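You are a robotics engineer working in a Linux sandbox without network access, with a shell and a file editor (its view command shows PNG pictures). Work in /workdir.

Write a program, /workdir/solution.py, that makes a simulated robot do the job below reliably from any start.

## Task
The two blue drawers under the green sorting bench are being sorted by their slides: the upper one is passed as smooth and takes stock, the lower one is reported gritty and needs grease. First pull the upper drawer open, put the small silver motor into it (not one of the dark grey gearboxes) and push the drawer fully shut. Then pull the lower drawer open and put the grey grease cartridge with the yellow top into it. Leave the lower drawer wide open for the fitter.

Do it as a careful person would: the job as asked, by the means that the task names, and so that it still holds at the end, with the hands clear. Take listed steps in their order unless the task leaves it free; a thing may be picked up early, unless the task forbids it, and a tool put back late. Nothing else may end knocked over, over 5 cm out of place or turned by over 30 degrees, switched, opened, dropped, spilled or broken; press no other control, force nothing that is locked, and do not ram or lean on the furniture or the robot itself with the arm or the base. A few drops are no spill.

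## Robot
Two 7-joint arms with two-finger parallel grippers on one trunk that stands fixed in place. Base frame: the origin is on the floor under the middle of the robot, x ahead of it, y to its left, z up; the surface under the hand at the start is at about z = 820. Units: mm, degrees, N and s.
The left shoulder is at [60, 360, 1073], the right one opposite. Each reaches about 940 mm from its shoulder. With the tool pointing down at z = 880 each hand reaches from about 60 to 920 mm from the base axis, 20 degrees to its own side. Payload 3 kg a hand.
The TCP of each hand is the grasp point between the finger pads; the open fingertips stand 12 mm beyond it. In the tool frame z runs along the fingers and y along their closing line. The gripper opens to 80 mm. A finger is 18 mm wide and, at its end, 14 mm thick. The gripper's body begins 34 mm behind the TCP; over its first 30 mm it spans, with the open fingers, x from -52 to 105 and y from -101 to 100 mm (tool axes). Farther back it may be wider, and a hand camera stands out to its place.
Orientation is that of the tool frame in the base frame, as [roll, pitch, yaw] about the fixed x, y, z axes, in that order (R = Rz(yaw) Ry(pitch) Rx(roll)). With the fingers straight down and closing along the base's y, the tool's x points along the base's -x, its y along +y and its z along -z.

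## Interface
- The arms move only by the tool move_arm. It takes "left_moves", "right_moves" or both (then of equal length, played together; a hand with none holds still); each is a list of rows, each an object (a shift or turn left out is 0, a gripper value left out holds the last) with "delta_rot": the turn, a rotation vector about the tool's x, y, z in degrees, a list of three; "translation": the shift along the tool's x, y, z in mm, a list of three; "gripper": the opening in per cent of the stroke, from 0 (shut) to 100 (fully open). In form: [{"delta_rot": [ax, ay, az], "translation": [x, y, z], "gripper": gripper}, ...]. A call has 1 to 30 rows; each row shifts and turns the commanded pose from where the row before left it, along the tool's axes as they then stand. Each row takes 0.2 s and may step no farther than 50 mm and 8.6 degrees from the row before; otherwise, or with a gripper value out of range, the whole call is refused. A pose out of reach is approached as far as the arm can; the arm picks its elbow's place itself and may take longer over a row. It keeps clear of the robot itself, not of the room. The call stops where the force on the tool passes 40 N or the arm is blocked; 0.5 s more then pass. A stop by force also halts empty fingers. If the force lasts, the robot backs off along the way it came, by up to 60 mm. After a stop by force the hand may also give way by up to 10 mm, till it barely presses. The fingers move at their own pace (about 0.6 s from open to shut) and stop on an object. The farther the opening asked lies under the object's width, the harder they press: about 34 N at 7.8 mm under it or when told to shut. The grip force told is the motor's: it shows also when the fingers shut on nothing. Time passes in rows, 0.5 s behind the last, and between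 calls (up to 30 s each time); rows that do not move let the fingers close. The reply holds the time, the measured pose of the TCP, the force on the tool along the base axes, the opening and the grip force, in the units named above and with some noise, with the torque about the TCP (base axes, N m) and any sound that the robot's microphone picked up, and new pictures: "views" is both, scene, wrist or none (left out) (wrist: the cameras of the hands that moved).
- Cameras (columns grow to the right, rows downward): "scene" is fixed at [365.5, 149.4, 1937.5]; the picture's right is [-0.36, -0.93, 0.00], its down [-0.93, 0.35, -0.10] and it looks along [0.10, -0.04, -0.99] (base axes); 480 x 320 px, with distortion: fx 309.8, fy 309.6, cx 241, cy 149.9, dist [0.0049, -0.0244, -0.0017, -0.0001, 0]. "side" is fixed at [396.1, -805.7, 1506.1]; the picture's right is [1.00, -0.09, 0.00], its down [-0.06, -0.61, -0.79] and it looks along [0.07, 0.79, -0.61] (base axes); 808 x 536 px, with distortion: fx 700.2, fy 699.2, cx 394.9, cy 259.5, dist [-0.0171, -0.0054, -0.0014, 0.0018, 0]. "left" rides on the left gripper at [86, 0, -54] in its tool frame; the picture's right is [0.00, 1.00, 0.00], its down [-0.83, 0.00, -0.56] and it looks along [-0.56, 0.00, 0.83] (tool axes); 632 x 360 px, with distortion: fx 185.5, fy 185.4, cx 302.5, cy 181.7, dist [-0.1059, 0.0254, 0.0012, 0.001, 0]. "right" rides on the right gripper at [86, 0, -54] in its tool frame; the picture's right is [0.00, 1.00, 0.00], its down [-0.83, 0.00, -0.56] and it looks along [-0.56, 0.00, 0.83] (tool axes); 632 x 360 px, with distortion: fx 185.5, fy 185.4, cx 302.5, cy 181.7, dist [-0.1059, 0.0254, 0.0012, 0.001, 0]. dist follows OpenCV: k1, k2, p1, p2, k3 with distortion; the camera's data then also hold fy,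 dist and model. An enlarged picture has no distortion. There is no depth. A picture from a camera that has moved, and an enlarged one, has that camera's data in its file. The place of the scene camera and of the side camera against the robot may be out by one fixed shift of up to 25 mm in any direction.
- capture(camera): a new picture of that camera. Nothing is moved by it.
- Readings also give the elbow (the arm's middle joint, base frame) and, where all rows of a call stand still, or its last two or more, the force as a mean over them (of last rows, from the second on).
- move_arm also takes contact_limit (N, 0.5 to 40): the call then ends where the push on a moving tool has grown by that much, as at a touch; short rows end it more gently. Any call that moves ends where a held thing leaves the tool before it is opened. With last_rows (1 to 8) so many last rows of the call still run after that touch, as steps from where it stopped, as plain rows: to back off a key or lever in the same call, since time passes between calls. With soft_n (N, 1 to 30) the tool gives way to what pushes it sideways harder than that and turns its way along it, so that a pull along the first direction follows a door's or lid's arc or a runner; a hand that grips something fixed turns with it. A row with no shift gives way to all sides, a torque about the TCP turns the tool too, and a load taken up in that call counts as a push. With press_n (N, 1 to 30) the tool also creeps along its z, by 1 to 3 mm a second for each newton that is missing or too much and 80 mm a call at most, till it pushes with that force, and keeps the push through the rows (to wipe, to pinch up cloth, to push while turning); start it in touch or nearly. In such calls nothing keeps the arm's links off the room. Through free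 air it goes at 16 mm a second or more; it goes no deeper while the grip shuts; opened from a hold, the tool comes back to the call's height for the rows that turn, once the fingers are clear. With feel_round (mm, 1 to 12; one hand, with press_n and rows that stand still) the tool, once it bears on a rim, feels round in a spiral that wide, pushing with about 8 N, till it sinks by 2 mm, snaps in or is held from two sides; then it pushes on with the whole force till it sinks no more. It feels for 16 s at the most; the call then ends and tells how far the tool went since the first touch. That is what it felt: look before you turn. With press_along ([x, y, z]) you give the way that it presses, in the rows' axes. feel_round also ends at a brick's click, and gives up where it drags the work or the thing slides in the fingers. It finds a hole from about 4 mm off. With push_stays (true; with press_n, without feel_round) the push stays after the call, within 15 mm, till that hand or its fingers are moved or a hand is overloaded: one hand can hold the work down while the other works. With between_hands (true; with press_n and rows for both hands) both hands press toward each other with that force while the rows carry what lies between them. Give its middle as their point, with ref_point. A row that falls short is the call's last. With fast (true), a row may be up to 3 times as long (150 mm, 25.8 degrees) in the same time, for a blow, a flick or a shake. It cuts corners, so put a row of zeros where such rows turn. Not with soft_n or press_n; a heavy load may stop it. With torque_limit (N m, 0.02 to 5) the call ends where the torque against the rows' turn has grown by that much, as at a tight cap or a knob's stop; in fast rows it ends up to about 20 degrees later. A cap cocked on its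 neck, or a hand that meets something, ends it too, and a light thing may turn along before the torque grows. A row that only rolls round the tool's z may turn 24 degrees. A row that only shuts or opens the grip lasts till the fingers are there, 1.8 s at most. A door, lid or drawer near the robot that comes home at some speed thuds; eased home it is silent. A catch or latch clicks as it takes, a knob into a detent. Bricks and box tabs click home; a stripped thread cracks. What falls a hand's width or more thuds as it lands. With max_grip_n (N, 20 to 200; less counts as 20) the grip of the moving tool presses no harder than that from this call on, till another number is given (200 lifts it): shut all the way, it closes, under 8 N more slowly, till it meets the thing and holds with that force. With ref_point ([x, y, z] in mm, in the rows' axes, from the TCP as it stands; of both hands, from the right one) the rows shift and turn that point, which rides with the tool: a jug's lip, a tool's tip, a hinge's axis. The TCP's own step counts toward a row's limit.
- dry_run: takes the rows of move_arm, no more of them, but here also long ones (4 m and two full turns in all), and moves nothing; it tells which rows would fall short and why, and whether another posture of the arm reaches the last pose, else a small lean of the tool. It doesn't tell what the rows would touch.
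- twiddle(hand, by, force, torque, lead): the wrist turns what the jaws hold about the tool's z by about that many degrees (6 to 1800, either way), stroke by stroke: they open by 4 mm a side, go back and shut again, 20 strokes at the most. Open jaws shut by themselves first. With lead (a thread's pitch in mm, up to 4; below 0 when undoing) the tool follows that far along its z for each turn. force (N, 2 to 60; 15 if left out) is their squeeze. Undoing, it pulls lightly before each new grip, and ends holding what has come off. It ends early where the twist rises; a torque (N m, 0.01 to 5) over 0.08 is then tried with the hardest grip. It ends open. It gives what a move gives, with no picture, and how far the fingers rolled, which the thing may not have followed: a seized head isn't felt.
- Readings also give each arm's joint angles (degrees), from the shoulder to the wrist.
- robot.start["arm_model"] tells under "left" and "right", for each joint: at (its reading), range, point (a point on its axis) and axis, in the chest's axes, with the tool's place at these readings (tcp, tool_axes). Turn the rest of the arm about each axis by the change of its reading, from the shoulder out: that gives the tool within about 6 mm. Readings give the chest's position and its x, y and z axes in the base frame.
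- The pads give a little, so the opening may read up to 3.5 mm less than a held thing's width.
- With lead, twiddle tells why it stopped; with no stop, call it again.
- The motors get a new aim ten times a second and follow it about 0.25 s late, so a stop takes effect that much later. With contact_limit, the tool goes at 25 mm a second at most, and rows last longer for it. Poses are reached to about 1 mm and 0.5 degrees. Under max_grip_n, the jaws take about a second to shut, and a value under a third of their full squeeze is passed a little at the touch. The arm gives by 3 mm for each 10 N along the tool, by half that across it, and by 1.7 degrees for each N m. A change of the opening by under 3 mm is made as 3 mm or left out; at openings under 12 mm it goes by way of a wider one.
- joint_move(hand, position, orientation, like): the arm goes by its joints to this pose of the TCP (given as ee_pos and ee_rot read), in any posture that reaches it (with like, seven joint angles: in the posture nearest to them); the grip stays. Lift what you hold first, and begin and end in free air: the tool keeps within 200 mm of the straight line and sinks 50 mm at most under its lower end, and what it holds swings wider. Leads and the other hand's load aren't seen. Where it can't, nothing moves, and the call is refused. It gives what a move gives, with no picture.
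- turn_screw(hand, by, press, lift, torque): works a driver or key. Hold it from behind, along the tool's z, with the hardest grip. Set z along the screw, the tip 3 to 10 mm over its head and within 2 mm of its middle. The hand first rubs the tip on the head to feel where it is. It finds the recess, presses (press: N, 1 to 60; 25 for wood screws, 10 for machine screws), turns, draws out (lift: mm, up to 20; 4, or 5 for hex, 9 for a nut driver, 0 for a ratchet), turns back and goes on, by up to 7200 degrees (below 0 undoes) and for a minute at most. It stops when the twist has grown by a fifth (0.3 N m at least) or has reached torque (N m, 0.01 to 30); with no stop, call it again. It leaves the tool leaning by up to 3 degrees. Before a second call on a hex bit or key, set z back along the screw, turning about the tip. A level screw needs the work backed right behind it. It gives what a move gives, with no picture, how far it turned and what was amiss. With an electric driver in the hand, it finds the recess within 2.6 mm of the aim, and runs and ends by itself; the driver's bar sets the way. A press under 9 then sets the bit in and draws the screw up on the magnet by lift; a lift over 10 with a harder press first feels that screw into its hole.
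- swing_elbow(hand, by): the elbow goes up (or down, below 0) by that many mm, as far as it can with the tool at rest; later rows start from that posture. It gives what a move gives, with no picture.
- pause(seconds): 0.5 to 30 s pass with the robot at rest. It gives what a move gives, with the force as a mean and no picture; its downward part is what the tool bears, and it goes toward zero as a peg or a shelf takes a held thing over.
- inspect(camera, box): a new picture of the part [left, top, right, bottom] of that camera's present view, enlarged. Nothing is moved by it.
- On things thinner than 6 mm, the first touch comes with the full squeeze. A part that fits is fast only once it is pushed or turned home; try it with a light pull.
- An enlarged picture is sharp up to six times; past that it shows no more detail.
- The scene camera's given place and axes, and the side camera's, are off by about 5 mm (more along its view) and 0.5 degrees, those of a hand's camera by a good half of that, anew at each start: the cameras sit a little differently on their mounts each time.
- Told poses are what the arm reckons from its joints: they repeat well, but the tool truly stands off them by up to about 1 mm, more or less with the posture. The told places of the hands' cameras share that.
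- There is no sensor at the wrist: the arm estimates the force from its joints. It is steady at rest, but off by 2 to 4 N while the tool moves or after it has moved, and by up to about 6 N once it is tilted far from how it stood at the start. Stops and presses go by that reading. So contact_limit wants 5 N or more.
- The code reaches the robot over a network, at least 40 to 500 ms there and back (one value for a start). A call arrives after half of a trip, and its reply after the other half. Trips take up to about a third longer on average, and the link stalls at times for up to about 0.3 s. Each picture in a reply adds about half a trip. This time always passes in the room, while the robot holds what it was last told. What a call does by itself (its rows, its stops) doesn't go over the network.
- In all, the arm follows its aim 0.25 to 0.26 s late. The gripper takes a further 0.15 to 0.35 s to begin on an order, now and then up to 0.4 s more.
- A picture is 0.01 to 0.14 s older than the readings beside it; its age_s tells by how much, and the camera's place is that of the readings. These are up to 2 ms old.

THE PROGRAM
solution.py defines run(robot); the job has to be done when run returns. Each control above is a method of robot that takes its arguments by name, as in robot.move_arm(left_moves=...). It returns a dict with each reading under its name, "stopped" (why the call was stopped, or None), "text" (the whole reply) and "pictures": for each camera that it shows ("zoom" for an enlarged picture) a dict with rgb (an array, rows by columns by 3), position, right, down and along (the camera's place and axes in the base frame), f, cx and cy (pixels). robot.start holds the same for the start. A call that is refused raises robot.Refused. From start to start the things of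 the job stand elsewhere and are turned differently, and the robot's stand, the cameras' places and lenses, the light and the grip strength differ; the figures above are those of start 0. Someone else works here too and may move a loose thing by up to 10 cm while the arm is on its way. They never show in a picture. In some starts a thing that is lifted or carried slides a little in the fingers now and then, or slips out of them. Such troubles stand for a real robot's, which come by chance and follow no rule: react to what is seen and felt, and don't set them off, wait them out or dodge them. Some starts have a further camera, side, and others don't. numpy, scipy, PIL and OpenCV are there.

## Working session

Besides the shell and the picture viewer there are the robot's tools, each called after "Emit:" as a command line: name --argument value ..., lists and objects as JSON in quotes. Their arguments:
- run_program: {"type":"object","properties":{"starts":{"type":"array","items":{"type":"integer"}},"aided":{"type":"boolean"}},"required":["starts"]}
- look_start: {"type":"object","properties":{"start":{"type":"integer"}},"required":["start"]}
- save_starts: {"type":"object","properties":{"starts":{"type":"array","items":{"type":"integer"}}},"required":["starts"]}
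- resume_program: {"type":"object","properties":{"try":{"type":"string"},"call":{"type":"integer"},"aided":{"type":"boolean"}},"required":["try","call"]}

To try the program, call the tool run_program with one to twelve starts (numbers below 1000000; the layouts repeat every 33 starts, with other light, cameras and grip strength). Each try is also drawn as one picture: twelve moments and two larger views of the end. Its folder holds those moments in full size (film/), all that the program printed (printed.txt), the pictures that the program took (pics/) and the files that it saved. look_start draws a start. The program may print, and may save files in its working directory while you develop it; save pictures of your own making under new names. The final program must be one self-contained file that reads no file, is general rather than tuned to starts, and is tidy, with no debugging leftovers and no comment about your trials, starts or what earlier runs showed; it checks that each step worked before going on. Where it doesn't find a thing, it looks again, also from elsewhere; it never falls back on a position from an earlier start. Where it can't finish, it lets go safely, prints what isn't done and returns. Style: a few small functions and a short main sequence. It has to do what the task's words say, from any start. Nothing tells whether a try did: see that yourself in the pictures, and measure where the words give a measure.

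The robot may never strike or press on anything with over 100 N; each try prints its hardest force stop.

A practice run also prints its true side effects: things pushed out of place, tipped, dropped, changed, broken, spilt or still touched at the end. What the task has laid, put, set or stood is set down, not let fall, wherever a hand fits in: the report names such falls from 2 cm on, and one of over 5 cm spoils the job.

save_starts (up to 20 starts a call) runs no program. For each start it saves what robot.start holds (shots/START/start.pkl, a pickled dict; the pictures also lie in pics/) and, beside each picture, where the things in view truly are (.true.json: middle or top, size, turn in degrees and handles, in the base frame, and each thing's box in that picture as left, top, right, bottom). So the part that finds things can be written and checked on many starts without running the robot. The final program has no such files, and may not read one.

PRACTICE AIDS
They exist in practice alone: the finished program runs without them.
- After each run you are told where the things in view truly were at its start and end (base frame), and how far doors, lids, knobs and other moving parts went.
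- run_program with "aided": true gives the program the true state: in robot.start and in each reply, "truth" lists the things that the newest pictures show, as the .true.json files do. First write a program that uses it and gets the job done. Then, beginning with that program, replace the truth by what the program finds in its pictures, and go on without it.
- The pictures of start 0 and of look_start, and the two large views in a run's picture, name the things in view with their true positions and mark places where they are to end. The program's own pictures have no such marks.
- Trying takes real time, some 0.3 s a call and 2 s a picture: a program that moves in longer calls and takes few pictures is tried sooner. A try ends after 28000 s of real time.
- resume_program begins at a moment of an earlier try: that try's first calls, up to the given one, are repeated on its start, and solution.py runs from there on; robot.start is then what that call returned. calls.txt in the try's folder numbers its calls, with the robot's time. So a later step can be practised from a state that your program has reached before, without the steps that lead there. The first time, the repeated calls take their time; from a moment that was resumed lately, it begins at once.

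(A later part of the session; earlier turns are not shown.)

```bash
cd /workdir; mkdir -p dev; cat > dev/summ.py <<'E'
import pickle, json, glob, sys
import numpy as np
for s in range(33):
    d=pickle.load(open(f'shots/{s}/start.pkl','rb'))
    t=json.load(open(f'shots/{s}/pics/000_scene.true.json'))['things']
    print('==',s,list(d['pictures']),'L',d['left_ee_pos'],d['left_ee_rot'],'R',d['right_ee_pos'],d['right_ee_rot'],'chest',d['chest position'])
    names={}
    for x in t:
        names[x['name']]=names.get(x['name'],0)+1
        if 'drawer' in x['name']: print('   ',x['name'],x['centre'],x['handles'],x['axis'],x['shut_open'],x['now'])
        elif 'pulley' not in x['name']: print('   ',x['name'],x['centre'],x.get('size'),x.get('yaw'),x.get('tilt'),x.get('foot_top_z'))
E
python3 dev/summ.py
```

```text
== 0 ['scene', 'right', 'left', 'side'] L [560.9, 339.0, 1045.9] [180.0, 0.0, -179.9] R [631.7, -139.4, 1136.9] [180.0, 0.0, 180.0] chest [0.2, -0.0, 1073.0]
    sorting bench upper drawer [842.0, 130.0, 680.0] [[610.0, 130.0, 704.0]] [-1.0, 0.0, 0.0] [0.0, 416.0] 0.0
    pinion motor [879.0, -159.0, 841.0] [29.0, 25.0, 37.0] 176.0 0 [823.0, 860.0]
    sorting bench second drawer [842.0, 130.0, 547.0] [[610.0, 130.0, 570.0]] [-1.0, 0.0, 0.0] [0.0, 416.0] 0.0
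    grease cartridge [838.0, 154.0, 865.0] [36.0, 35.0, 90.0] -98.0 0 [820.0, 910.0]
    parts tray [860.0, -76.0, 828.0] [238.0, 192.0, 16.0] -90.0 0 [820.0, 836.0]
    parts bin [830.0, 580.0, 855.0] [140.0, 200.0, 70.0] -90.0 0 [820.0, 890.0]
== 1 ['scene', 'right', 'left', 'side'] L [566.7, 366.3, 1106.0] [180.0, 0.0, 180.0] R [495.0, -157.7, 1092.3] [-180.0, 0.0, 180.0] chest [0.0, -0.0, 1073.0]
    sorting bench upper drawer [786.0, 263.0, 680.0] [[622.0, 99.0, 704.0]] [-0.71, -0.71, 0.0] [0.0, 416.0] 0.0
    pinion motor [866.0, 31.0, 841.0] [29.0, 25.0, 37.0] -149.0 0 [823.0, 860.0]
    sorting bench second drawer [786.0, 263.0, 547.0] [[622.0, 99.0, 570.0]] [-0.71, -0.71, 0.0] [0.0, 416.0] 0.0
    grease cartridge [697.0, 425.0, 865.0] [36.0, 35.0, 90.0] -3.0 0 [820.0, 910.0]
    parts bin [460.0, 573.0, 855.0] [140.0, 200.0, 70.0] -45.0 0 [820.0, 890.0]
== 2 ['scene', 'right', 'left', 'side'] L [617.2, 263.8, 1079.8] [180.0, 0.0, 180.0] R [555.6, -207.1, 1074.3] [180.0, 0.0, 180.0] chest [0.1, -0.1, 1073.1]
    sorting bench upper drawer [842.0, 30.0, 680.0] [[610.0, 30.0, 704.0]] [-1.0, 0.0, 0.0] [0.0, 416.0] 0.0
    pinion motor [730.0, -191.0, 841.0] [29.0, 25.0, 37.0] 166.0 0 [823.0, 860.0]
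    sorting bench second drawer [842.0, 30.0, 547.0] [[610.0, 30.0, 570.0]] [-1.0, 0.0, 0.0] [0.0, 416.0] 0.0
    grease cartridge [885.0, 113.0, 865.0] [36.0, 35.0, 90.0] 33.0 0 [820.0, 910.0]
    parts tray [802.0, -100.0, 828.0] [238.0, 192.0, 16.0] -90.0 0 [820.0, 836.0]
    parts bin [830.0, 480.0, 855.0] [140.0, 200.0, 70.0] -90.0 0 [820.0, 890.0]
== 3 ['scene', 'right', 'left', 'side'] L [664.2, 184.0, 1102.8] [180.0, 0.0, 180.0] R [540.2, -305.2, 1140.1] [-179.9, -0.1, 180.0] chest [0.1, -0.0, 1073.0]
    sorting bench upper drawer [786.0, 122.0, 680.0] [[622.0, -42.0, 704.0]] [-0.71, -0.71, 0.0] [0.0, 416.0] 0.0
    pinion motor [889.0, 79.0, 841.0] [29.0, 25.0, 37.0] -57.0 0 [823.0, 860.0]
    sorting bench second drawer [786.0, 122.0, 547.0] [[622.0, -42.0, 570.0]] [-0.71, -0.71, 0.0] [0.0, 416.0] 0.0
    grease cartridge [682.0, 288.0, 865.0] [36.0, 35.0, 90.0] 95.0 0 [820.0, 910.0]
    parts tray [837.0, 96.0, 828.0] [238.0, 192.0, 16.0] -45.0 0 [820.0, 836.0]
    parts bin [460.0, 431.0, 855.0] [140.0, 200.0, 70.0] -45.0 0 [820.0, 890.0]
== 4 ['scene', 'right', 'left', 'side'] L [592.4, 264.0, 1099.9] [-180.0, 0.0, 179.9] R [536.1, -213.6, 1051.9] [-180.0, 0.0, 180.0] chest [-0.1, 0.1, 1072.9]
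    sorting bench upper drawer [716.0, 192.0, 680.0] [[552.0, 28.0, 704.0]] [-0.71, -0.71, 0.0] [0.0, 416.0] 0.0
    pinion motor [883.0, 106.0, 841.0] [29.0, 25.0, 37.0] 141.0 0 [823.0, 860.0]
    sorting bench second drawer [716.0, 192.0, 547.0] [[552.0, 28.0, 570.0]] [-0.71, -0.71, 0.0] [0.0, 416.0] 0.0
    grease cartridge [714.0, 232.0, 865.0] [36.0, 35.0, 90.0] -134.0 0 [820.0, 910.0]
    parts bin [389.0, 502.0, 855.0] [140.0, 200.0, 70.0] -45.0 0 [820.0, 890.0]
    parts tray [870.0, 163.0, 828.0] [238.0, 192.0, 16.0] -45.0 0 [820.0, 836.0]
== 5 ['scene', 'right', 'left', 'side'] L [483.7, 399.7, 1110.5] [-180.0, 0.0, 180.0] R [544.0, -35.1, 1102.1] [180.0, 0.0, -180.0] chest [-0.0, 0.1, 1073.0]
    sorting bench upper drawer [716.0, 404.0, 680.0] [[552.0, 240.0, 704.0]] [-0.71, -0.71, 0.0] [0.0, 416.0] 0.0
    pinion motor [908.0, 284.0, 841.0] [29.0, 25.0, 37.0] -149.0 0 [823.0, 860.0]
    sorting bench second drawer [716.0, 404.0, 547.0] [[552.0, 240.0, 570.0]] [-0.71, -0.71, 0.0] [0.0, 416.0] 0.0
    grease cartridge [549.0, 281.0, 865.0] [36.0, 35.0, 90.0] -55.0 0 [820.0, 910.0]
    parts bin [389.0, 714.0, 855.0] [140.0, 200.0, 70.0] -45.0 0 [820.0, 890.0]
== 6 ['scene', 'right', 'left', 'side'] L [496.5, 210.1, 1092.8] [-180.0, 0.0, 180.0] R [549.3, -232.9, 1124.5] [-180.0, 0.0, -180.0] chest [0.0, -0.1, 1073.1]
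    sorting bench upper drawer [857.0, 192.0, 680.0] [[693.0, 28.0, 704.0]] [-0.71, -0.71, 0.0] [0.0, 416.0] 0.0
    pinion motor [909.0, 199.0, 841.0] [29.0, 25.0, 37.0] 93.0 0 [823.0, 860.0]
    sorting bench second drawer [857.0, 192.0, 547.0] [[693.0, 28.0, 570.0]] [-0.71, -0.71, 0.0] [0.0, 416.0] 0.0
    grease cartridge [780.0, 346.0, 865.0] [36.0, 35.0, 90.0] 147.0 0 [820.0, 910.0]
    parts bin [530.0, 502.0, 855.0] [140.0, 200.0, 70.0] -45.0 0 [820.0, 890.0]
== 7 ['scene', 'right', 'left', 'side'] L [513.6, 267.2, 1134.2] [180.0, 0.0, -179.9] R [647.7, -209.7, 1044.9] [180.0, 0.0, 179.9] chest [0.1, 0.1, 1073.0]
    sorting bench upper drawer [842.0, 30.0, 680.0] [[610.0, 30.0, 704.0]] [-1.0, 0.0, 0.0] [0.0, 416.0] 0.0
    pinion motor [877.0, -188.0, 841.0] [29.0, 25.0, 37.0] -33.0 0 [823.0, 860.0]
    sorting bench second drawer [842.0, 30.0, 547.0] [[610.0, 30.0, 570.0]] [-1.0, 0.0, 0.0] [0.0, 416.0] 0.0
    grease cartridge [875.0, 237.0, 865.0] [36.0, 35.0, 90.0] 31.0 0 [820.0, 910.0]
    parts tray [901.0, -100.0, 828.0] [238.0, 192.0, 16.0] -90.0 0 [820.0, 836.0]
== 8 ['scene', 'right', 'left', 'side'] L [632.6, 215.7, 1070.4] [180.0, -0.1, 179.9] R [605.5, -324.6, 1135.4] [-180.0, 0.0, -180.0] chest [-0.2, 0.2, 1072.8]
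    sorting bench upper drawer [786.0, 192.0, 680.0] [[622.0, 28.0, 704.0]] [-0.71, -0.71, 0.0] [0.0, 416.0] 0.0
    pinion motor [784.0, 129.0, 841.0] [29.0, 25.0, 37.0] -169.0 0 [823.0, 860.0]
    sorting bench second drawer [786.0, 192.0, 547.0] [[622.0, 28.0, 570.0]] [-0.71, -0.71, 0.0] [0.0, 416.0] 0.0
    grease cartridge [576.0, 194.0, 865.0] [36.0, 35.0, 90.0] -86.0 0 [820.0, 910.0]
    parts tray [858.0, 145.0, 828.0] [238.0, 192.0, 16.0] -45.0 0 [820.0, 836.0]
    parts bin [460.0, 502.0, 855.0] [140.0, 200.0, 70.0] -45.0 0 [820.0, 890.0]
== 9 ['scene', 'right', 'left', 'side'] L [437.9, 351.6, 1119.9] [180.0, -0.1, -180.0] R [407.9, -48.6, 1068.6] [180.0, 0.0, -180.0] chest [-0.1, 0.2, 1073.0]
    sorting bench upper drawer [892.0, 369.0, 680.0] [[728.0, 205.0, 704.0]] [-0.71, -0.71, 0.0] [0.0, 416.0] 0.0
    pinion motor [907.0, 207.0, 841.0] [29.0, 25.0, 37.0] 51.0 0 [823.0, 860.0]
    sorting bench second drawer [892.0, 369.0, 547.0] [[728.0, 205.0, 570.0]] [-0.71, -0.71, 0.0] [0.0, 416.0] 0.0
    grease cartridge [833.0, 380.0, 865.0] [36.0, 35.0, 90.0] 134.0 0 [820.0, 910.0]
    parts bin [566.0, 679.0, 855.0] [140.0, 200.0, 70.0] -45.0 0 [820.0, 890.0]
== 10 ['scene', 'right', 'left', 'side'] L [485.7, 215.4, 1131.9] [180.0, 0.0, -180.0] R [498.3, -137.3, 1066.4] [-180.0, 0.0, 180.0] chest [-0.1, -0.0, 1073.1]
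    sorting bench upper drawer [786.0, 263.0, 680.0] [[622.0, 99.0, 704.0]] [-0.71, -0.71, 0.0] [0.0, 416.0] 0.0
    pinion motor [801.0, 83.0, 841.0] [29.0, 25.0, 37.0] -124.0 0 [823.0, 860.0]
    sorting bench second drawer [786.0, 263.0, 547.0] [[622.0, 99.0, 570.0]] [-0.71, -0.71, 0.0] [0.0, 416.0] 0.0
    grease cartridge [547.0, 281.0, 865.0] [36.0, 35.0, 90.0] -29.0 0 [820.0, 910.0]
== 11 ['scene', 'right', 'left', 'side'] L [478.9, 320.0, 1100.8] [-180.0, 0.0, -180.0] R [553.9, -102.9, 1080.8] [180.0, 0.0, 180.0] chest [-0.0, 0.0, 1073.1]
    sorting bench upper drawer [822.0, 298.0, 680.0] [[658.0, 134.0, 704.0]] [-0.71, -0.71, 0.0] [0.0, 416.0] 0.0
    pinion motor [937.0, 235.0, 841.0] [29.0, 25.0, 37.0] 133.0 0 [823.0, 860.0]
    sorting bench second drawer [822.0, 298.0, 547.0] [[658.0, 134.0, 570.0]] [-0.71, -0.71, 0.0] [0.0, 416.0] 0.0
    grease cartridge [697.0, 481.0, 865.0] [36.0, 35.0, 90.0] 86.0 0 [820.0, 910.0]
    parts bin [495.0, 608.0, 855.0] [140.0, 200.0, 70.0] -45.0 0 [820.0, 890.0]
== 12 ['scene', 'right', 'left', 'side'] L [452.0, 262.1, 1110.9] [-180.0, 0.1, 179.9] R [501.1, -185.9, 1052.4] [-180.0, 0.1, -180.0] chest [0.1, 0.1, 1073.1]
    sorting bench upper drawer [786.0, 263.0, 680.0] [[622.0, 99.0, 704.0]] [-0.71, -0.71, 0.0] [0.0, 416.0] 0.0
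    pinion motor [894.0, 143.0, 841.0] [29.0, 25.0, 37.0] -37.0 0 [823.0, 860.0]
    sorting bench second drawer [786.0, 263.0, 547.0] [[622.0, 99.0, 570.0]] [-0.71, -0.71, 0.0] [0.0, 416.0] 0.0
    grease cartridge [733.0, 374.0, 865.0] [36.0, 35.0, 90.0] 65.0 0 [820.0, 910.0]
    parts bin [460.0, 573.0, 855.0] [140.0, 200.0, 70.0] -45.0 0 [820.0, 890.0]
== 13 ['scene', 'right', 'left', 'side'] L [582.1, 349.5, 1114.4] [180.0, 0.0, -180.0] R [538.9, -219.3, 1073.8] [180.0, 0.0, -180.0] chest [0.0, -0.1, 1072.9]
    sorting bench upper drawer [786.0, 263.0, 680.0] [[622.0, 99.0, 704.0]] [-0.71, -0.71, 0.0] [0.0, 416.0] 0.0
    pinion motor [837.0, 52.0, 841.0] [29.0, 25.0, 37.0] -129.0 0 [823.0, 860.0]
    sorting bench second drawer [786.0, 263.0, 547.0] [[622.0, 99.0, 570.0]] [-0.71, -0.71, 0.0] [0.0, 416.0] 0.0
    grease cartridge [498.0, 266.0, 865.0] [36.0, 35.0, 90.0] 72.0 0 [820.0, 910.0]
    parts bin [460.0, 573.0, 855.0] [140.0, 200.0, 70.0] -45.0 0 [820.0, 890.0]
== 14 ['scene', 'right', 'left', 'side'] L [480.3, 341.2, 1120.5] [180.0, 0.0, 180.0] R [675.7, -153.0, 1056.0] [180.0, 0.0, 180.0] chest [0.0, 0.0, 1072.9]
    sorting bench upper drawer [786.0, 334.0, 680.0] [[622.0, 170.0, 704.0]] [-0.71, -0.71, 0.0] [0.0, 416.0] 0.0
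    pinion motor [953.0, 175.0, 841.0] [29.0, 25.0, 37.0] -55.0 0 [823.0, 860.0]
    sorting bench second drawer [786.0, 334.0, 547.0] [[622.0, 170.0, 570.0]] [-0.71, -0.71, 0.0] [0.0, 416.0] 0.0
    grease cartridge [686.0, 417.0, 865.0] [36.0, 35.0, 90.0] -176.0 0 [820.0, 910.0]
    parts bin [460.0, 643.0, 855.0] [140.0, 200.0, 70.0] -45.0 0 [820.0, 890.0]
== 15 ['scene', 'right', 'left', 'side'] L [563.8, 213.5, 1060.3] [-180.0, 0.0, 180.0] R [480.5, -252.5, 1088.3] [180.0, 0.1, 180.0] chest [0.1, -0.0, 1073.1]
    sorting bench upper drawer [716.0, 192.0, 680.0] [[552.0, 28.0, 704.0]] [-0.71, -0.71, 0.0] [0.0, 416.0] 0.0
    pinion motor [835.0, 130.0, 841.0] [29.0, 25.0, 37.0] 165.0 0 [823.0, 860.0]
    sorting bench second drawer [716.0, 192.0, 547.0] [[552.0, 28.0, 570.0]] [-0.71, -0.71, 0.0] [0.0, 416.0] 0.0
    grease cartridge [687.0, 218.0, 865.0] [36.0, 35.0, 90.0] 172.0 0 [820.0, 910.0]
    parts tray [855.0, 148.0, 828.0] [238.0, 192.0, 16.0] -45.0 0 [820.0, 836.0]
    parts bin [389.0, 502.0, 855.0] [140.0, 200.0, 70.0] -45.0 0 [820.0, 890.0]
== 16 ['scene', 'right', 'left', 'side'] L [471.7, 242.0, 1097.3] [-180.0, 0.0, -180.0] R [559.0, -153.1, 1038.4] [-180.0, 0.1, 180.0] chest [0.0, 0.1, 1073.0]
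    sorting bench upper drawer [857.0, 263.0, 680.0] [[693.0, 99.0, 704.0]] [-0.71, -0.71, 0.0] [0.0, 416.0] 0.0
    pinion motor [932.0, 236.0, 841.0] [29.0, 25.0, 37.0] -149.0 0 [823.0, 860.0]
    sorting bench second drawer [857.0, 263.0, 547.0] [[693.0, 99.0, 570.0]] [-0.71, -0.71, 0.0] [0.0, 416.0] 0.0
    grease cartridge [725.0, 377.0, 865.0] [36.0, 35.0, 90.0] -3.0 0 [820.0, 910.0]
    parts bin [530.0, 573.0, 855.0] [140.0, 200.0, 70.0] -45.0 0 [820.0, 890.0]
== 17 ['scene', 'right', 'left', 'side'] L [516.5, 219.1, 1041.1] [-180.0, 0.0, 180.0] R [561.7, -300.4, 1092.4] [-180.0, 0.0, 179.9] chest [-0.0, 0.0, 1073.2]
    sorting bench upper drawer [687.0, -221.0, 680.0] [[523.0, -57.0, 704.0]] [-0.71, 0.71, 0.0] [0.0, 416.0] 0.0
    pinion motor [674.0, -533.0, 841.0] [29.0, 25.0, 37.0] -32.0 0 [823.0, 860.0]
    sorting bench second drawer [687.0, -221.0, 547.0] [[523.0, -57.0, 570.0]] [-0.71, 0.71, 0.0] [0.0, 416.0] 0.0
    grease cartridge [646.0, -117.0, 865.0] [36.0, 35.0, 90.0] -120.0 0 [820.0, 910.0]
    parts tray [695.0, -412.0, 828.0] [238.0, 192.0, 16.0] -135.0 0 [820.0, 836.0]
== 18 ['scene', 'right', 'left', 'side'] L [445.4, 369.4, 1098.3] [-180.0, 0.0, 180.0] R [610.6, -71.8, 1144.6] [-180.0, 0.0, 179.9] chest [-0.1, 0.1, 1073.0]
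    sorting bench upper drawer [786.0, 404.0, 680.0] [[622.0, 240.0, 704.0]] [-0.71, -0.71, 0.0] [0.0, 416.0] 0.0
    pinion motor [941.0, 247.0, 841.0] [29.0, 25.0, 37.0] -149.0 0 [823.0, 860.0]
    sorting bench second drawer [786.0, 404.0, 547.0] [[622.0, 240.0, 570.0]] [-0.71, -0.71, 0.0] [0.0, 416.0] 0.0
    grease cartridge [828.0, 570.0, 865.0] [36.0, 35.0, 90.0] -118.0 0 [820.0, 910.0]
    parts bin [460.0, 714.0, 855.0] [140.0, 200.0, 70.0] -45.0 0 [820.0, 890.0]
== 19 ['scene', 'right', 'left', 'side'] L [494.7, 437.5, 1060.1] [180.0, 0.0, 180.0] R [483.4, -42.9, 1043.1] [-180.0, 0.0, -179.9] chest [-0.1, 0.0, 1073.1]
    sorting bench upper drawer [716.0, 404.0, 680.0] [[552.0, 240.0, 704.0]] [-0.71, -0.71, 0.0] [0.0, 416.0] 0.0
    pinion motor [916.0, 284.0, 841.0] [29.0, 25.0, 37.0] 109.0 0 [823.0, 860.0]
    sorting bench second drawer [716.0, 404.0, 547.0] [[552.0, 240.0, 570.0]] [-0.71, -0.71, 0.0] [0.0, 416.0] 0.0
    grease cartridge [566.0, 509.0, 865.0] [36.0, 35.0, 90.0] -117.0 0 [820.0, 910.0]
    parts bin [389.0, 714.0, 855.0] [140.0, 200.0, 70.0] -45.0 0 [820.0, 890.0]
    parts tray [863.0, 368.0, 828.0] [238.0, 192.0, 16.0] -45.0 0 [820.0, 836.0]
== 20 ['scene', 'right', 'left', 'side'] L [634.8, 257.8, 1138.8] [-180.0, 0.0, 180.0] R [592.3, -279.0, 1097.9] [180.0, 0.0, 180.0] chest [0.0, 0.1, 1073.0]
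    sorting bench upper drawer [786.0, 192.0, 680.0] [[622.0, 28.0, 704.0]] [-0.71, -0.71, 0.0] [0.0, 416.0] 0.0
    pinion motor [852.0, 123.0, 841.0] [29.0, 25.0, 37.0] 47.0 0 [823.0, 860.0]
    sorting bench second drawer [786.0, 192.0, 547.0] [[622.0, 28.0, 570.0]] [-0.71, -0.71, 0.0] [0.0, 416.0] 0.0
    grease cartridge [614.0, 345.0, 865.0] [36.0, 35.0, 90.0] 105.0 0 [820.0, 910.0]
    parts tray [868.0, 136.0, 828.0] [238.0, 192.0, 16.0] -45.0 0 [820.0, 836.0]
    parts bin [460.0, 502.0, 855.0] [140.0, 200.0, 70.0] -45.0 0 [820.0, 890.0]
== 21 ['scene', 'right', 'left', 'side'] L [563.8, 208.4, 1098.3] [-179.9, 0.0, -180.0] R [608.1, -339.4, 1070.2] [179.9, -0.1, 179.9] chest [0.0, 0.3, 1073.0]
    sorting bench upper drawer [716.0, 192.0, 680.0] [[552.0, 28.0, 704.0]] [-0.71, -0.71, 0.0] [0.0, 416.0] 0.0
    pinion motor [753.0, 143.0, 841.0] [29.0, 25.0, 37.0] -142.0 0 [823.0, 860.0]
    sorting bench second drawer [716.0, 192.0, 547.0] [[552.0, 28.0, 570.0]] [-0.71, -0.71, 0.0] [0.0, 416.0] 0.0
    grease cartridge [443.0, 194.0, 865.0] [36.0, 35.0, 90.0] 153.0 0 [820.0, 910.0]
    parts tray [774.0, 159.0, 828.0] [238.0, 192.0, 16.0] -45.0 0 [820.0, 836.0]
    parts bin [389.0, 502.0, 855.0] [140.0, 200.0, 70.0] -45.0 0 [820.0, 890.0]
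== 22 ['scene', 'right', 'left', 'side'] L [593.3, 325.8, 1146.0] [-180.0, 0.1, -180.0] R [623.4, -207.0, 1112.3] [-180.0, -0.1, -180.0] chest [0.1, -0.0, 1073.0]
    sorting bench upper drawer [786.0, 334.0, 680.0] [[622.0, 170.0, 704.0]] [-0.71, -0.71, 0.0] [0.0, 416.0] 0.0
    pinion motor [938.0, 179.0, 841.0] [29.0, 25.0, 37.0] 148.0 0 [823.0, 860.0]
    sorting bench second drawer [786.0, 334.0, 547.0] [[622.0, 170.0, 570.0]] [-0.71, -0.71, 0.0] [0.0, 416.0] 0.0
    grease cartridge [590.0, 259.0, 865.0] [36.0, 35.0, 90.0] 157.0 0 [820.0, 910.0]
    parts tray [822.0, 186.0, 828.0] [238.0, 192.0, 16.0] -45.0 0 [820.0, 836.0]
== 23 ['scene', 'right', 'left', 'side'] L [525.4, 421.2, 1142.2] [180.0, 0.0, 179.9] R [478.6, -77.0, 1043.0] [-179.9, 0.0, -179.9] chest [-0.1, -0.1, 1073.2]
    sorting bench upper drawer [716.0, 334.0, 680.0] [[552.0, 170.0, 704.0]] [-0.71, -0.71, 0.0] [0.0, 416.0] 0.0
    pinion motor [822.0, 152.0, 841.0] [29.0, 25.0, 37.0] 54.0 0 [823.0, 860.0]
    sorting bench second drawer [716.0, 334.0, 547.0] [[552.0, 170.0, 570.0]] [-0.71, -0.71, 0.0] [0.0, 416.0] 0.0
    grease cartridge [488.0, 301.0, 865.0] [36.0, 35.0, 90.0] 32.0 0 [820.0, 910.0]
    parts bin [389.0, 643.0, 855.0] [140.0, 200.0, 70.0] -45.0 0 [820.0, 890.0]
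== 24 ['scene', 'right', 'left', 'side'] L [508.3, 343.8, 1114.6] [180.0, 0.0, 180.0] R [597.0, -74.6, 1129.5] [180.0, 0.0, 179.9] chest [0.2, -0.0, 1072.9]
    sorting bench upper drawer [786.0, 334.0, 680.0] [[622.0, 170.0, 704.0]] [-0.71, -0.71, 0.0] [0.0, 416.0] 0.0
    pinion motor [783.0, 205.0, 841.0] [29.0, 25.0, 37.0] 84.0 0 [823.0, 860.0]
    sorting bench second drawer [786.0, 334.0, 547.0] [[622.0, 170.0, 570.0]] [-0.71, -0.71, 0.0] [0.0, 416.0] 0.0
    grease cartridge [651.0, 230.0, 865.0] [36.0, 35.0, 90.0] 108.0 0 [820.0, 910.0]
    parts bin [460.0, 643.0, 855.0] [140.0, 200.0, 70.0] -45.0 0 [820.0, 890.0]
== 25 ['scene', 'right', 'left', 'side'] L [471.1, 353.3, 1103.3] [180.0, 0.0, -180.0] R [408.5, -44.5, 1064.4] [-180.0, 0.0, 179.9] chest [-0.0, -0.3, 1073.3]
    sorting bench upper drawer [786.0, 334.0, 680.0] [[622.0, 170.0, 704.0]] [-0.71, -0.71, 0.0] [0.0, 416.0] 0.0
    pinion motor [887.0, 184.0, 841.0] [29.0, 25.0, 37.0] 75.0 0 [823.0, 860.0]
    sorting bench second drawer [786.0, 334.0, 547.0] [[622.0, 170.0, 570.0]] [-0.71, -0.71, 0.0] [0.0, 416.0] 0.0
    grease cartridge [672.0, 337.0, 865.0] [36.0, 35.0, 90.0] 172.0 0 [820.0, 910.0]
    parts bin [460.0, 643.0, 855.0] [140.0, 200.0, 70.0] -45.0 0 [820.0, 890.0]
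== 26 ['scene', 'right', 'left', 'side'] L [406.9, 360.6, 1077.0] [-180.0, 0.0, 180.0] R [619.1, -139.4, 1125.4] [-180.0, 0.0, -180.0] chest [-0.2, 0.1, 1072.9]
    sorting bench upper drawer [822.0, 369.0, 680.0] [[658.0, 205.0, 704.0]] [-0.71, -0.71, 0.0] [0.0, 416.0] 0.0
    pinion motor [809.0, 309.0, 841.0] [29.0, 25.0, 37.0] -4.0 0 [823.0, 860.0]
    sorting bench second drawer [822.0, 369.0, 547.0] [[658.0, 205.0, 570.0]] [-0.71, -0.71, 0.0] [0.0, 416.0] 0.0
    grease cartridge [695.0, 415.0, 865.0] [36.0, 35.0, 90.0] -176.0 0 [820.0, 910.0]
    parts bin [495.0, 679.0, 855.0] [140.0, 200.0, 70.0] -45.0 0 [820.0, 890.0]
== 27 ['scene', 'right', 'left', 'side'] L [501.0, 228.1, 1064.5] [-180.0, 0.0, 180.0] R [517.8, -216.8, 1128.5] [180.0, 0.0, -180.0] chest [-0.0, -0.1, 1073.0]
    sorting bench upper drawer [751.0, 227.0, 680.0] [[587.0, 64.0, 704.0]] [-0.71, -0.71, 0.0] [0.0, 416.0] 0.0
    pinion motor [712.0, 143.0, 841.0] [29.0, 25.0, 37.0] -91.0 0 [823.0, 860.0]
    sorting bench second drawer [751.0, 227.0, 547.0] [[587.0, 64.0, 570.0]] [-0.71, -0.71, 0.0] [0.0, 416.0] 0.0
    grease cartridge [565.0, 305.0, 865.0] [36.0, 35.0, 90.0] -38.0 0 [820.0, 910.0]
    parts bin [424.0, 537.0, 855.0] [140.0, 200.0, 70.0] -45.0 0 [820.0, 890.0]
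    parts tray [795.0, 88.0, 828.0] [238.0, 192.0, 16.0] -45.0 0 [820.0, 836.0]
== 28 ['scene', 'right', 'left', 'side'] L [572.7, 364.2, 1131.6] [-180.0, 0.0, -180.0] R [658.6, -155.2, 1079.9] [-180.0, 0.0, 180.0] chest [-0.0, -0.1, 1073.0]
    sorting bench upper drawer [857.0, 334.0, 680.0] [[693.0, 170.0, 704.0]] [-0.71, -0.71, 0.0] [0.0, 416.0] 0.0
    pinion motor [963.0, 263.0, 841.0] [29.0, 25.0, 37.0] 44.0 0 [823.0, 860.0]
    sorting bench second drawer [857.0, 334.0, 547.0] [[693.0, 170.0, 570.0]] [-0.71, -0.71, 0.0] [0.0, 416.0] 0.0
    grease cartridge [819.0, 525.0, 865.0] [36.0, 35.0, 90.0] 141.0 0 [820.0, 910.0]
    parts bin [530.0, 643.0, 855.0] [140.0, 200.0, 70.0] -45.0 0 [820.0, 890.0]
== 29 ['scene', 'right', 'left', 'side'] L [538.1, 305.9, 1107.1] [180.0, -0.1, 179.9] R [408.6, -38.2, 1092.3] [180.0, 0.0, -180.0] chest [0.1, 0.1, 1072.9]
    sorting bench upper drawer [786.0, 334.0, 680.0] [[622.0, 170.0, 704.0]] [-0.71, -0.71, 0.0] [0.0, 416.0] 0.0
    pinion motor [865.0, 156.0, 841.0] [29.0, 25.0, 37.0] 151.0 0 [823.0, 860.0]
    sorting bench second drawer [786.0, 334.0, 547.0] [[622.0, 170.0, 570.0]] [-0.71, -0.71, 0.0] [0.0, 416.0] 0.0
    grease cartridge [538.0, 421.0, 865.0] [36.0, 35.0, 90.0] 153.0 0 [820.0, 910.0]
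    parts tray [846.0, 209.0, 828.0] [238.0, 192.0, 16.0] -45.0 0 [820.0, 836.0]
    parts bin [460.0, 643.0, 855.0] [140.0, 200.0, 70.0] -45.0 0 [820.0, 890.0]
== 30 ['scene', 'right', 'left', 'side'] L [536.4, 151.0, 1073.4] [179.9, -0.1, 179.9] R [576.8, -373.2, 1051.6] [180.0, 0.0, -180.0] chest [0.2, -0.0, 1073.1]
    sorting bench upper drawer [786.0, 121.0, 680.0] [[622.0, -43.0, 704.0]] [-0.71, -0.71, 0.0] [0.0, 416.0] 0.0
    pinion motor [801.0, 174.0, 841.0] [29.0, 25.0, 37.0] -137.0 0 [823.0, 860.0]
    sorting bench second drawer [786.0, 121.0, 547.0] [[622.0, -43.0, 570.0]] [-0.71, -0.71, 0.0] [0.0, 416.0] 0.0
    grease cartridge [600.0, 40.0, 865.0] [36.0, 35.0, 90.0] -32.0 0 [820.0, 910.0]
    parts bin [460.0, 431.0, 855.0] [140.0, 200.0, 70.0] -45.0 0 [820.0, 890.0]
    parts tray [816.0, 117.0, 828.0] [238.0, 192.0, 16.0] -45.0 0 [820.0, 836.0]
== 31 ['scene', 'right', 'left', 'side'] L [392.6, 392.4, 1096.6] [180.0, 0.0, -180.0] R [483.6, -37.8, 1042.7] [180.0, 0.0, -180.0] chest [-0.0, -0.0, 1072.9]
    sorting bench upper drawer [786.0, 404.0, 680.0] [[622.0, 240.0, 704.0]] [-0.71, -0.71, 0.0] [0.0, 416.0] 0.0
    pinion motor [889.0, 200.0, 841.0] [29.0, 25.0, 37.0] 91.0 0 [823.0, 860.0]
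    sorting bench second drawer [786.0, 404.0, 547.0] [[622.0, 240.0, 570.0]] [-0.71, -0.71, 0.0] [0.0, 416.0] 0.0
    grease cartridge [587.0, 358.0, 865.0] [36.0, 35.0, 90.0] 84.0 0 [820.0, 910.0]
    parts bin [460.0, 714.0, 855.0] [140.0, 200.0, 70.0] -45.0 0 [820.0, 890.0]
== 32 ['scene', 'right', 'left', 'side'] L [447.0, 324.0, 1045.4] [179.9, 0.0, 179.9] R [542.6, -136.5, 1068.1] [-180.0, 0.0, 180.0] chest [0.0, 0.1, 1073.1]
    sorting bench upper drawer [716.0, 263.0, 680.0] [[552.0, 99.0, 704.0]] [-0.71, -0.71, 0.0] [0.0, 416.0] 0.0
    pinion motor [909.0, 198.0, 841.0] [29.0, 25.0, 37.0] -96.0 0 [823.0, 860.0]
    sorting bench second drawer [716.0, 263.0, 547.0] [[552.0, 99.0, 570.0]] [-0.71, -0.71, 0.0] [0.0, 416.0] 0.0
    grease cartridge [742.0, 421.0, 865.0] [36.0, 35.0, 90.0] 34.0 0 [820.0, 910.0]
    parts bin [389.0, 573.0, 855.0] [140.0, 200.0, 70.0] -45.0 0 [820.0, 890.0]
```

```bash
cd /workdir; cat > dev/mont.py <<'E'
import pickle, sys, cv2, numpy as np
cam=sys.argv[1]; starts=[int(a) for a in sys.argv[4:]]; cols=int(sys.argv[2]); out=sys.argv[3]
ims=[]
for s in starts:
    d=pickle.load(open(f'shots/{s}/start.pkl','rb'))
    im=d['pictures'][cam]['rgb'][:,:,::-1].copy()
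    cv2.putText(im,str(s),(5,20),0,0.7,(0,255,255),2)
    ims.append(im)
h=max(i.shape[0] for i in ims); w=max(i.shape[1] for i in ims)
rows=(len(ims)+cols-1)//cols
M=np.zeros((rows*h,cols*w,3),np.uint8)
for k,i in enumerate(ims): M[k//cols*h:k//cols*h+i.shape[0],k%cols*w:k%cols*w+i.shape[1]]=i
cv2.imwrite(out,M)
E
python3 dev/mont.py scene 4 dev/m1.png 0 1 2 3 4 5 6 7 8 9 10 11 12 13 14 17
python3 dev/mont.py right 3 dev/m2.png 0 1 2 3 4 5 6 7 8 9 10 17
python3 dev/mont.py side 2 dev/m3.png 1 3 9 17
python3 - <<'E'
import pickle
for s in range(33):
    d=pickle.load(open(f'/workdir/shots/{s}/start.pkl','rb'))
    print(s,[(c,p['rgb'].shape[:2],round(p['f']),p['position'].round().tolist() if c in('scene','side') else '') for c,p in d['pictures'].items()])
E
```

```text
0 [('scene', (320, 480), 310, [366.0, 149.0, 1938.0]), ('right', (360, 632), 186, ''), ('left', (360, 632), 186, ''), ('side', (536, 808), 700, [396.0, -806.0, 1506.0])]
1 [('scene', (320, 480), 454, [365.0, 119.0, 2235.0]), ('right', (360, 632), 186, ''), ('left', (360, 632), 186, ''), ('side', (536, 808), 728, [842.0, -698.0, 1543.0])]
2 [('scene', (320, 480), 347, [540.0, -137.0, 1892.0]), ('right', (360, 632), 186, ''), ('left', (360, 632), 186, ''), ('side', (536, 808), 728, [344.0, -809.0, 1484.0])]
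3 [('scene', (320, 480), 454, [329.0, 170.0, 1860.0]), ('right', (360, 632), 186, ''), ('left', (360, 632), 186, ''), ('side', (536, 808), 728, [1056.0, -1028.0, 1774.0])]
4 [('scene', (320, 480), 423, [453.0, -5.0, 1892.0]), ('right', (360, 632), 186, ''), ('left', (360, 632), 186, ''), ('side', (536, 808), 728, [1381.0, -1348.0, 1704.0])]
5 [('scene', (320, 480), 454, [464.0, 83.0, 1914.0]), ('right', (360, 632), 186, ''), ('left', (360, 632), 186, ''), ('side', (536, 808), 700, [1017.0, -633.0, 1366.0])]
6 [('scene', (320, 480), 454, [319.0, 147.0, 2211.0]), ('right', (360, 632), 186, ''), ('left', (360, 632), 186, ''), ('side', (536, 808), 728, [511.0, -749.0, 1543.0])]
7 [('scene', (320, 480), 434, [531.0, -228.0, 1914.0]), ('right', (360, 632), 186, ''), ('left', (360, 632), 186, ''), ('side', (536, 808), 728, [70.0, -1913.0, 2084.0])]
8 [('scene', (320, 480), 344, [274.0, -156.0, 1855.0]), ('right', (360, 632), 186, ''), ('left', (360, 632), 186, ''), ('side', (536, 808), 728, [1083.0, -1227.0, 2126.0])]
9 [('scene', (320, 480), 454, [542.0, 151.0, 1896.0]), ('right', (360, 632), 186, ''), ('left', (360, 632), 186, ''), ('side', (536, 808), 602, [1149.0, -596.0, 1348.0])]
10 [('scene', (320, 480), 454, [566.0, -346.0, 2205.0]), ('right', (360, 632), 186, ''), ('left', (360, 632), 186, ''), ('side', (536, 808), 728, [850.0, -747.0, 1495.0])]
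11 [('scene', (320, 480), 281, [335.0, 52.0, 1856.0]), ('right', (360, 632), 186, ''), ('left', (360, 632), 186, ''), ('side', (536, 808), 700, [885.0, -580.0, 1582.0])]
12 [('scene', (320, 480), 317, [178.0, -27.0, 1812.0]), ('right', (360, 632), 186, ''), ('left', (360, 632), 186, ''), ('side', (536, 808), 728, [1257.0, -1182.0, 1958.0])]
13 [('scene', (320, 480), 454, [159.0, -134.0, 2166.0]), ('right', (360, 632), 186, ''), ('left', (360, 632), 186, ''), ('side', (536, 808), 728, [705.0, -644.0, 1607.0])]
14 [('scene', (320, 480), 448, [503.0, 87.0, 1921.0]), ('right', (360, 632), 186, ''), ('left', (360, 632), 186, ''), ('side', (536, 808), 728, [1271.0, -795.0, 1734.0])]
15 [('scene', (320, 480), 430, [429.0, 26.0, 1882.0]), ('right', (360, 632), 186, ''), ('left', (360, 632), 186, ''), ('side', (536, 808), 709, [730.0, -653.0, 1632.0])]
16 [('scene', (320, 480), 428, [371.0, -158.0, 2187.0]), ('right', (360, 632), 186, ''), ('left', (360, 632), 186, ''), ('side', (536, 808), 728, [1151.0, -638.0, 1424.0])]
17 [('scene', (320, 480), 454, [-68.0, -145.0, 2139.0]), ('right', (360, 632), 186, ''), ('left', (360, 632), 186, ''), ('side', (536, 808), 728, [1012.0, 665.0, 1451.0])]
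18 [('scene', (320, 480), 392, [189.0, 62.0, 2225.0]), ('right', (360, 632), 186, ''), ('left', (360, 632), 186, ''), ('side', (536, 808), 707, [1012.0, -623.0, 1449.0])]
19 [('scene', (320, 480), 454, [582.0, 4.0, 1872.0]), ('right', (360, 632), 186, ''), ('left', (360, 632), 186, ''), ('side', (536, 808), 654, [755.0, -740.0, 1315.0])]
20 [('scene', (320, 480), 322, [214.0, -132.0, 1834.0]), ('right', (360, 632), 186, ''), ('left', (360, 632), 186, ''), ('side', (536, 808), 728, [470.0, -863.0, 1424.0])]
21 [('scene', (320, 480), 454, [526.0, -192.0, 1893.0]), ('right', (360, 632), 186, ''), ('left', (360, 632), 186, ''), ('side', (536, 808), 728, [1065.0, -630.0, 1575.0])]
22 [('scene', (320, 480), 325, [357.0, -53.0, 1899.0]), ('right', (360, 632), 186, ''), ('left', (360, 632), 186, ''), ('side', (536, 808), 728, [1092.0, -610.0, 2013.0])]
23 [('scene', (320, 480), 454, [167.0, 249.0, 1871.0]), ('right', (360, 632), 186, ''), ('left', (360, 632), 186, ''), ('side', (536, 808), 728, [1089.0, -954.0, 1620.0])]
24 [('scene', (320, 480), 454, [386.0, 58.0, 1900.0]), ('right', (360, 632), 186, ''), ('left', (360, 632), 186, ''), ('side', (536, 808), 728, [1123.0, -1033.0, 2146.0])]
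25 [('scene', (320, 480), 454, [384.0, 158.0, 2238.0]), ('right', (360, 632), 186, ''), ('left', (360, 632), 186, ''), ('side', (536, 808), 728, [856.0, -1074.0, 1495.0])]
26 [('scene', (320, 480), 454, [522.0, 122.0, 1911.0]), ('right', (360, 632), 186, ''), ('left', (360, 632), 186, ''), ('side', (536, 808), 728, [888.0, -627.0, 1472.0])]
27 [('scene', (320, 480), 454, [397.0, -238.0, 1865.0]), ('right', (360, 632), 186, ''), ('left', (360, 632), 186, ''), ('side', (536, 808), 728, [742.0, -876.0, 1377.0])]
28 [('scene', (320, 480), 268, [420.0, 83.0, 1895.0]), ('right', (360, 632), 186, ''), ('left', (360, 632), 186, ''), ('side', (536, 808), 728, [1122.0, -571.0, 1517.0])]
29 [('scene', (320, 480), 454, [745.0, -155.0, 1841.0]), ('right', (360, 632), 186, ''), ('left', (360, 632), 186, ''), ('side', (536, 808), 728, [849.0, -1054.0, 1517.0])]
30 [('scene', (320, 480), 454, [209.0, -156.0, 2152.0]), ('right', (360, 632), 186, ''), ('left', (360, 632), 186, ''), ('side', (536, 808), 728, [1104.0, -1382.0, 1918.0])]
31 [('scene', (320, 480), 454, [445.0, 115.0, 1887.0]), ('right', (360, 632), 186, ''), ('left', (360, 632), 186, ''), ('side', (536, 808), 728, [896.0, -538.0, 1523.0])]
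32 [('scene', (320, 480), 332, [299.0, 104.0, 1853.0]), ('right', (360, 632), 186, ''), ('left', (360, 632), 186, ''), ('side', (536, 808), 728, [1216.0, -1207.0, 1884.0])]
```

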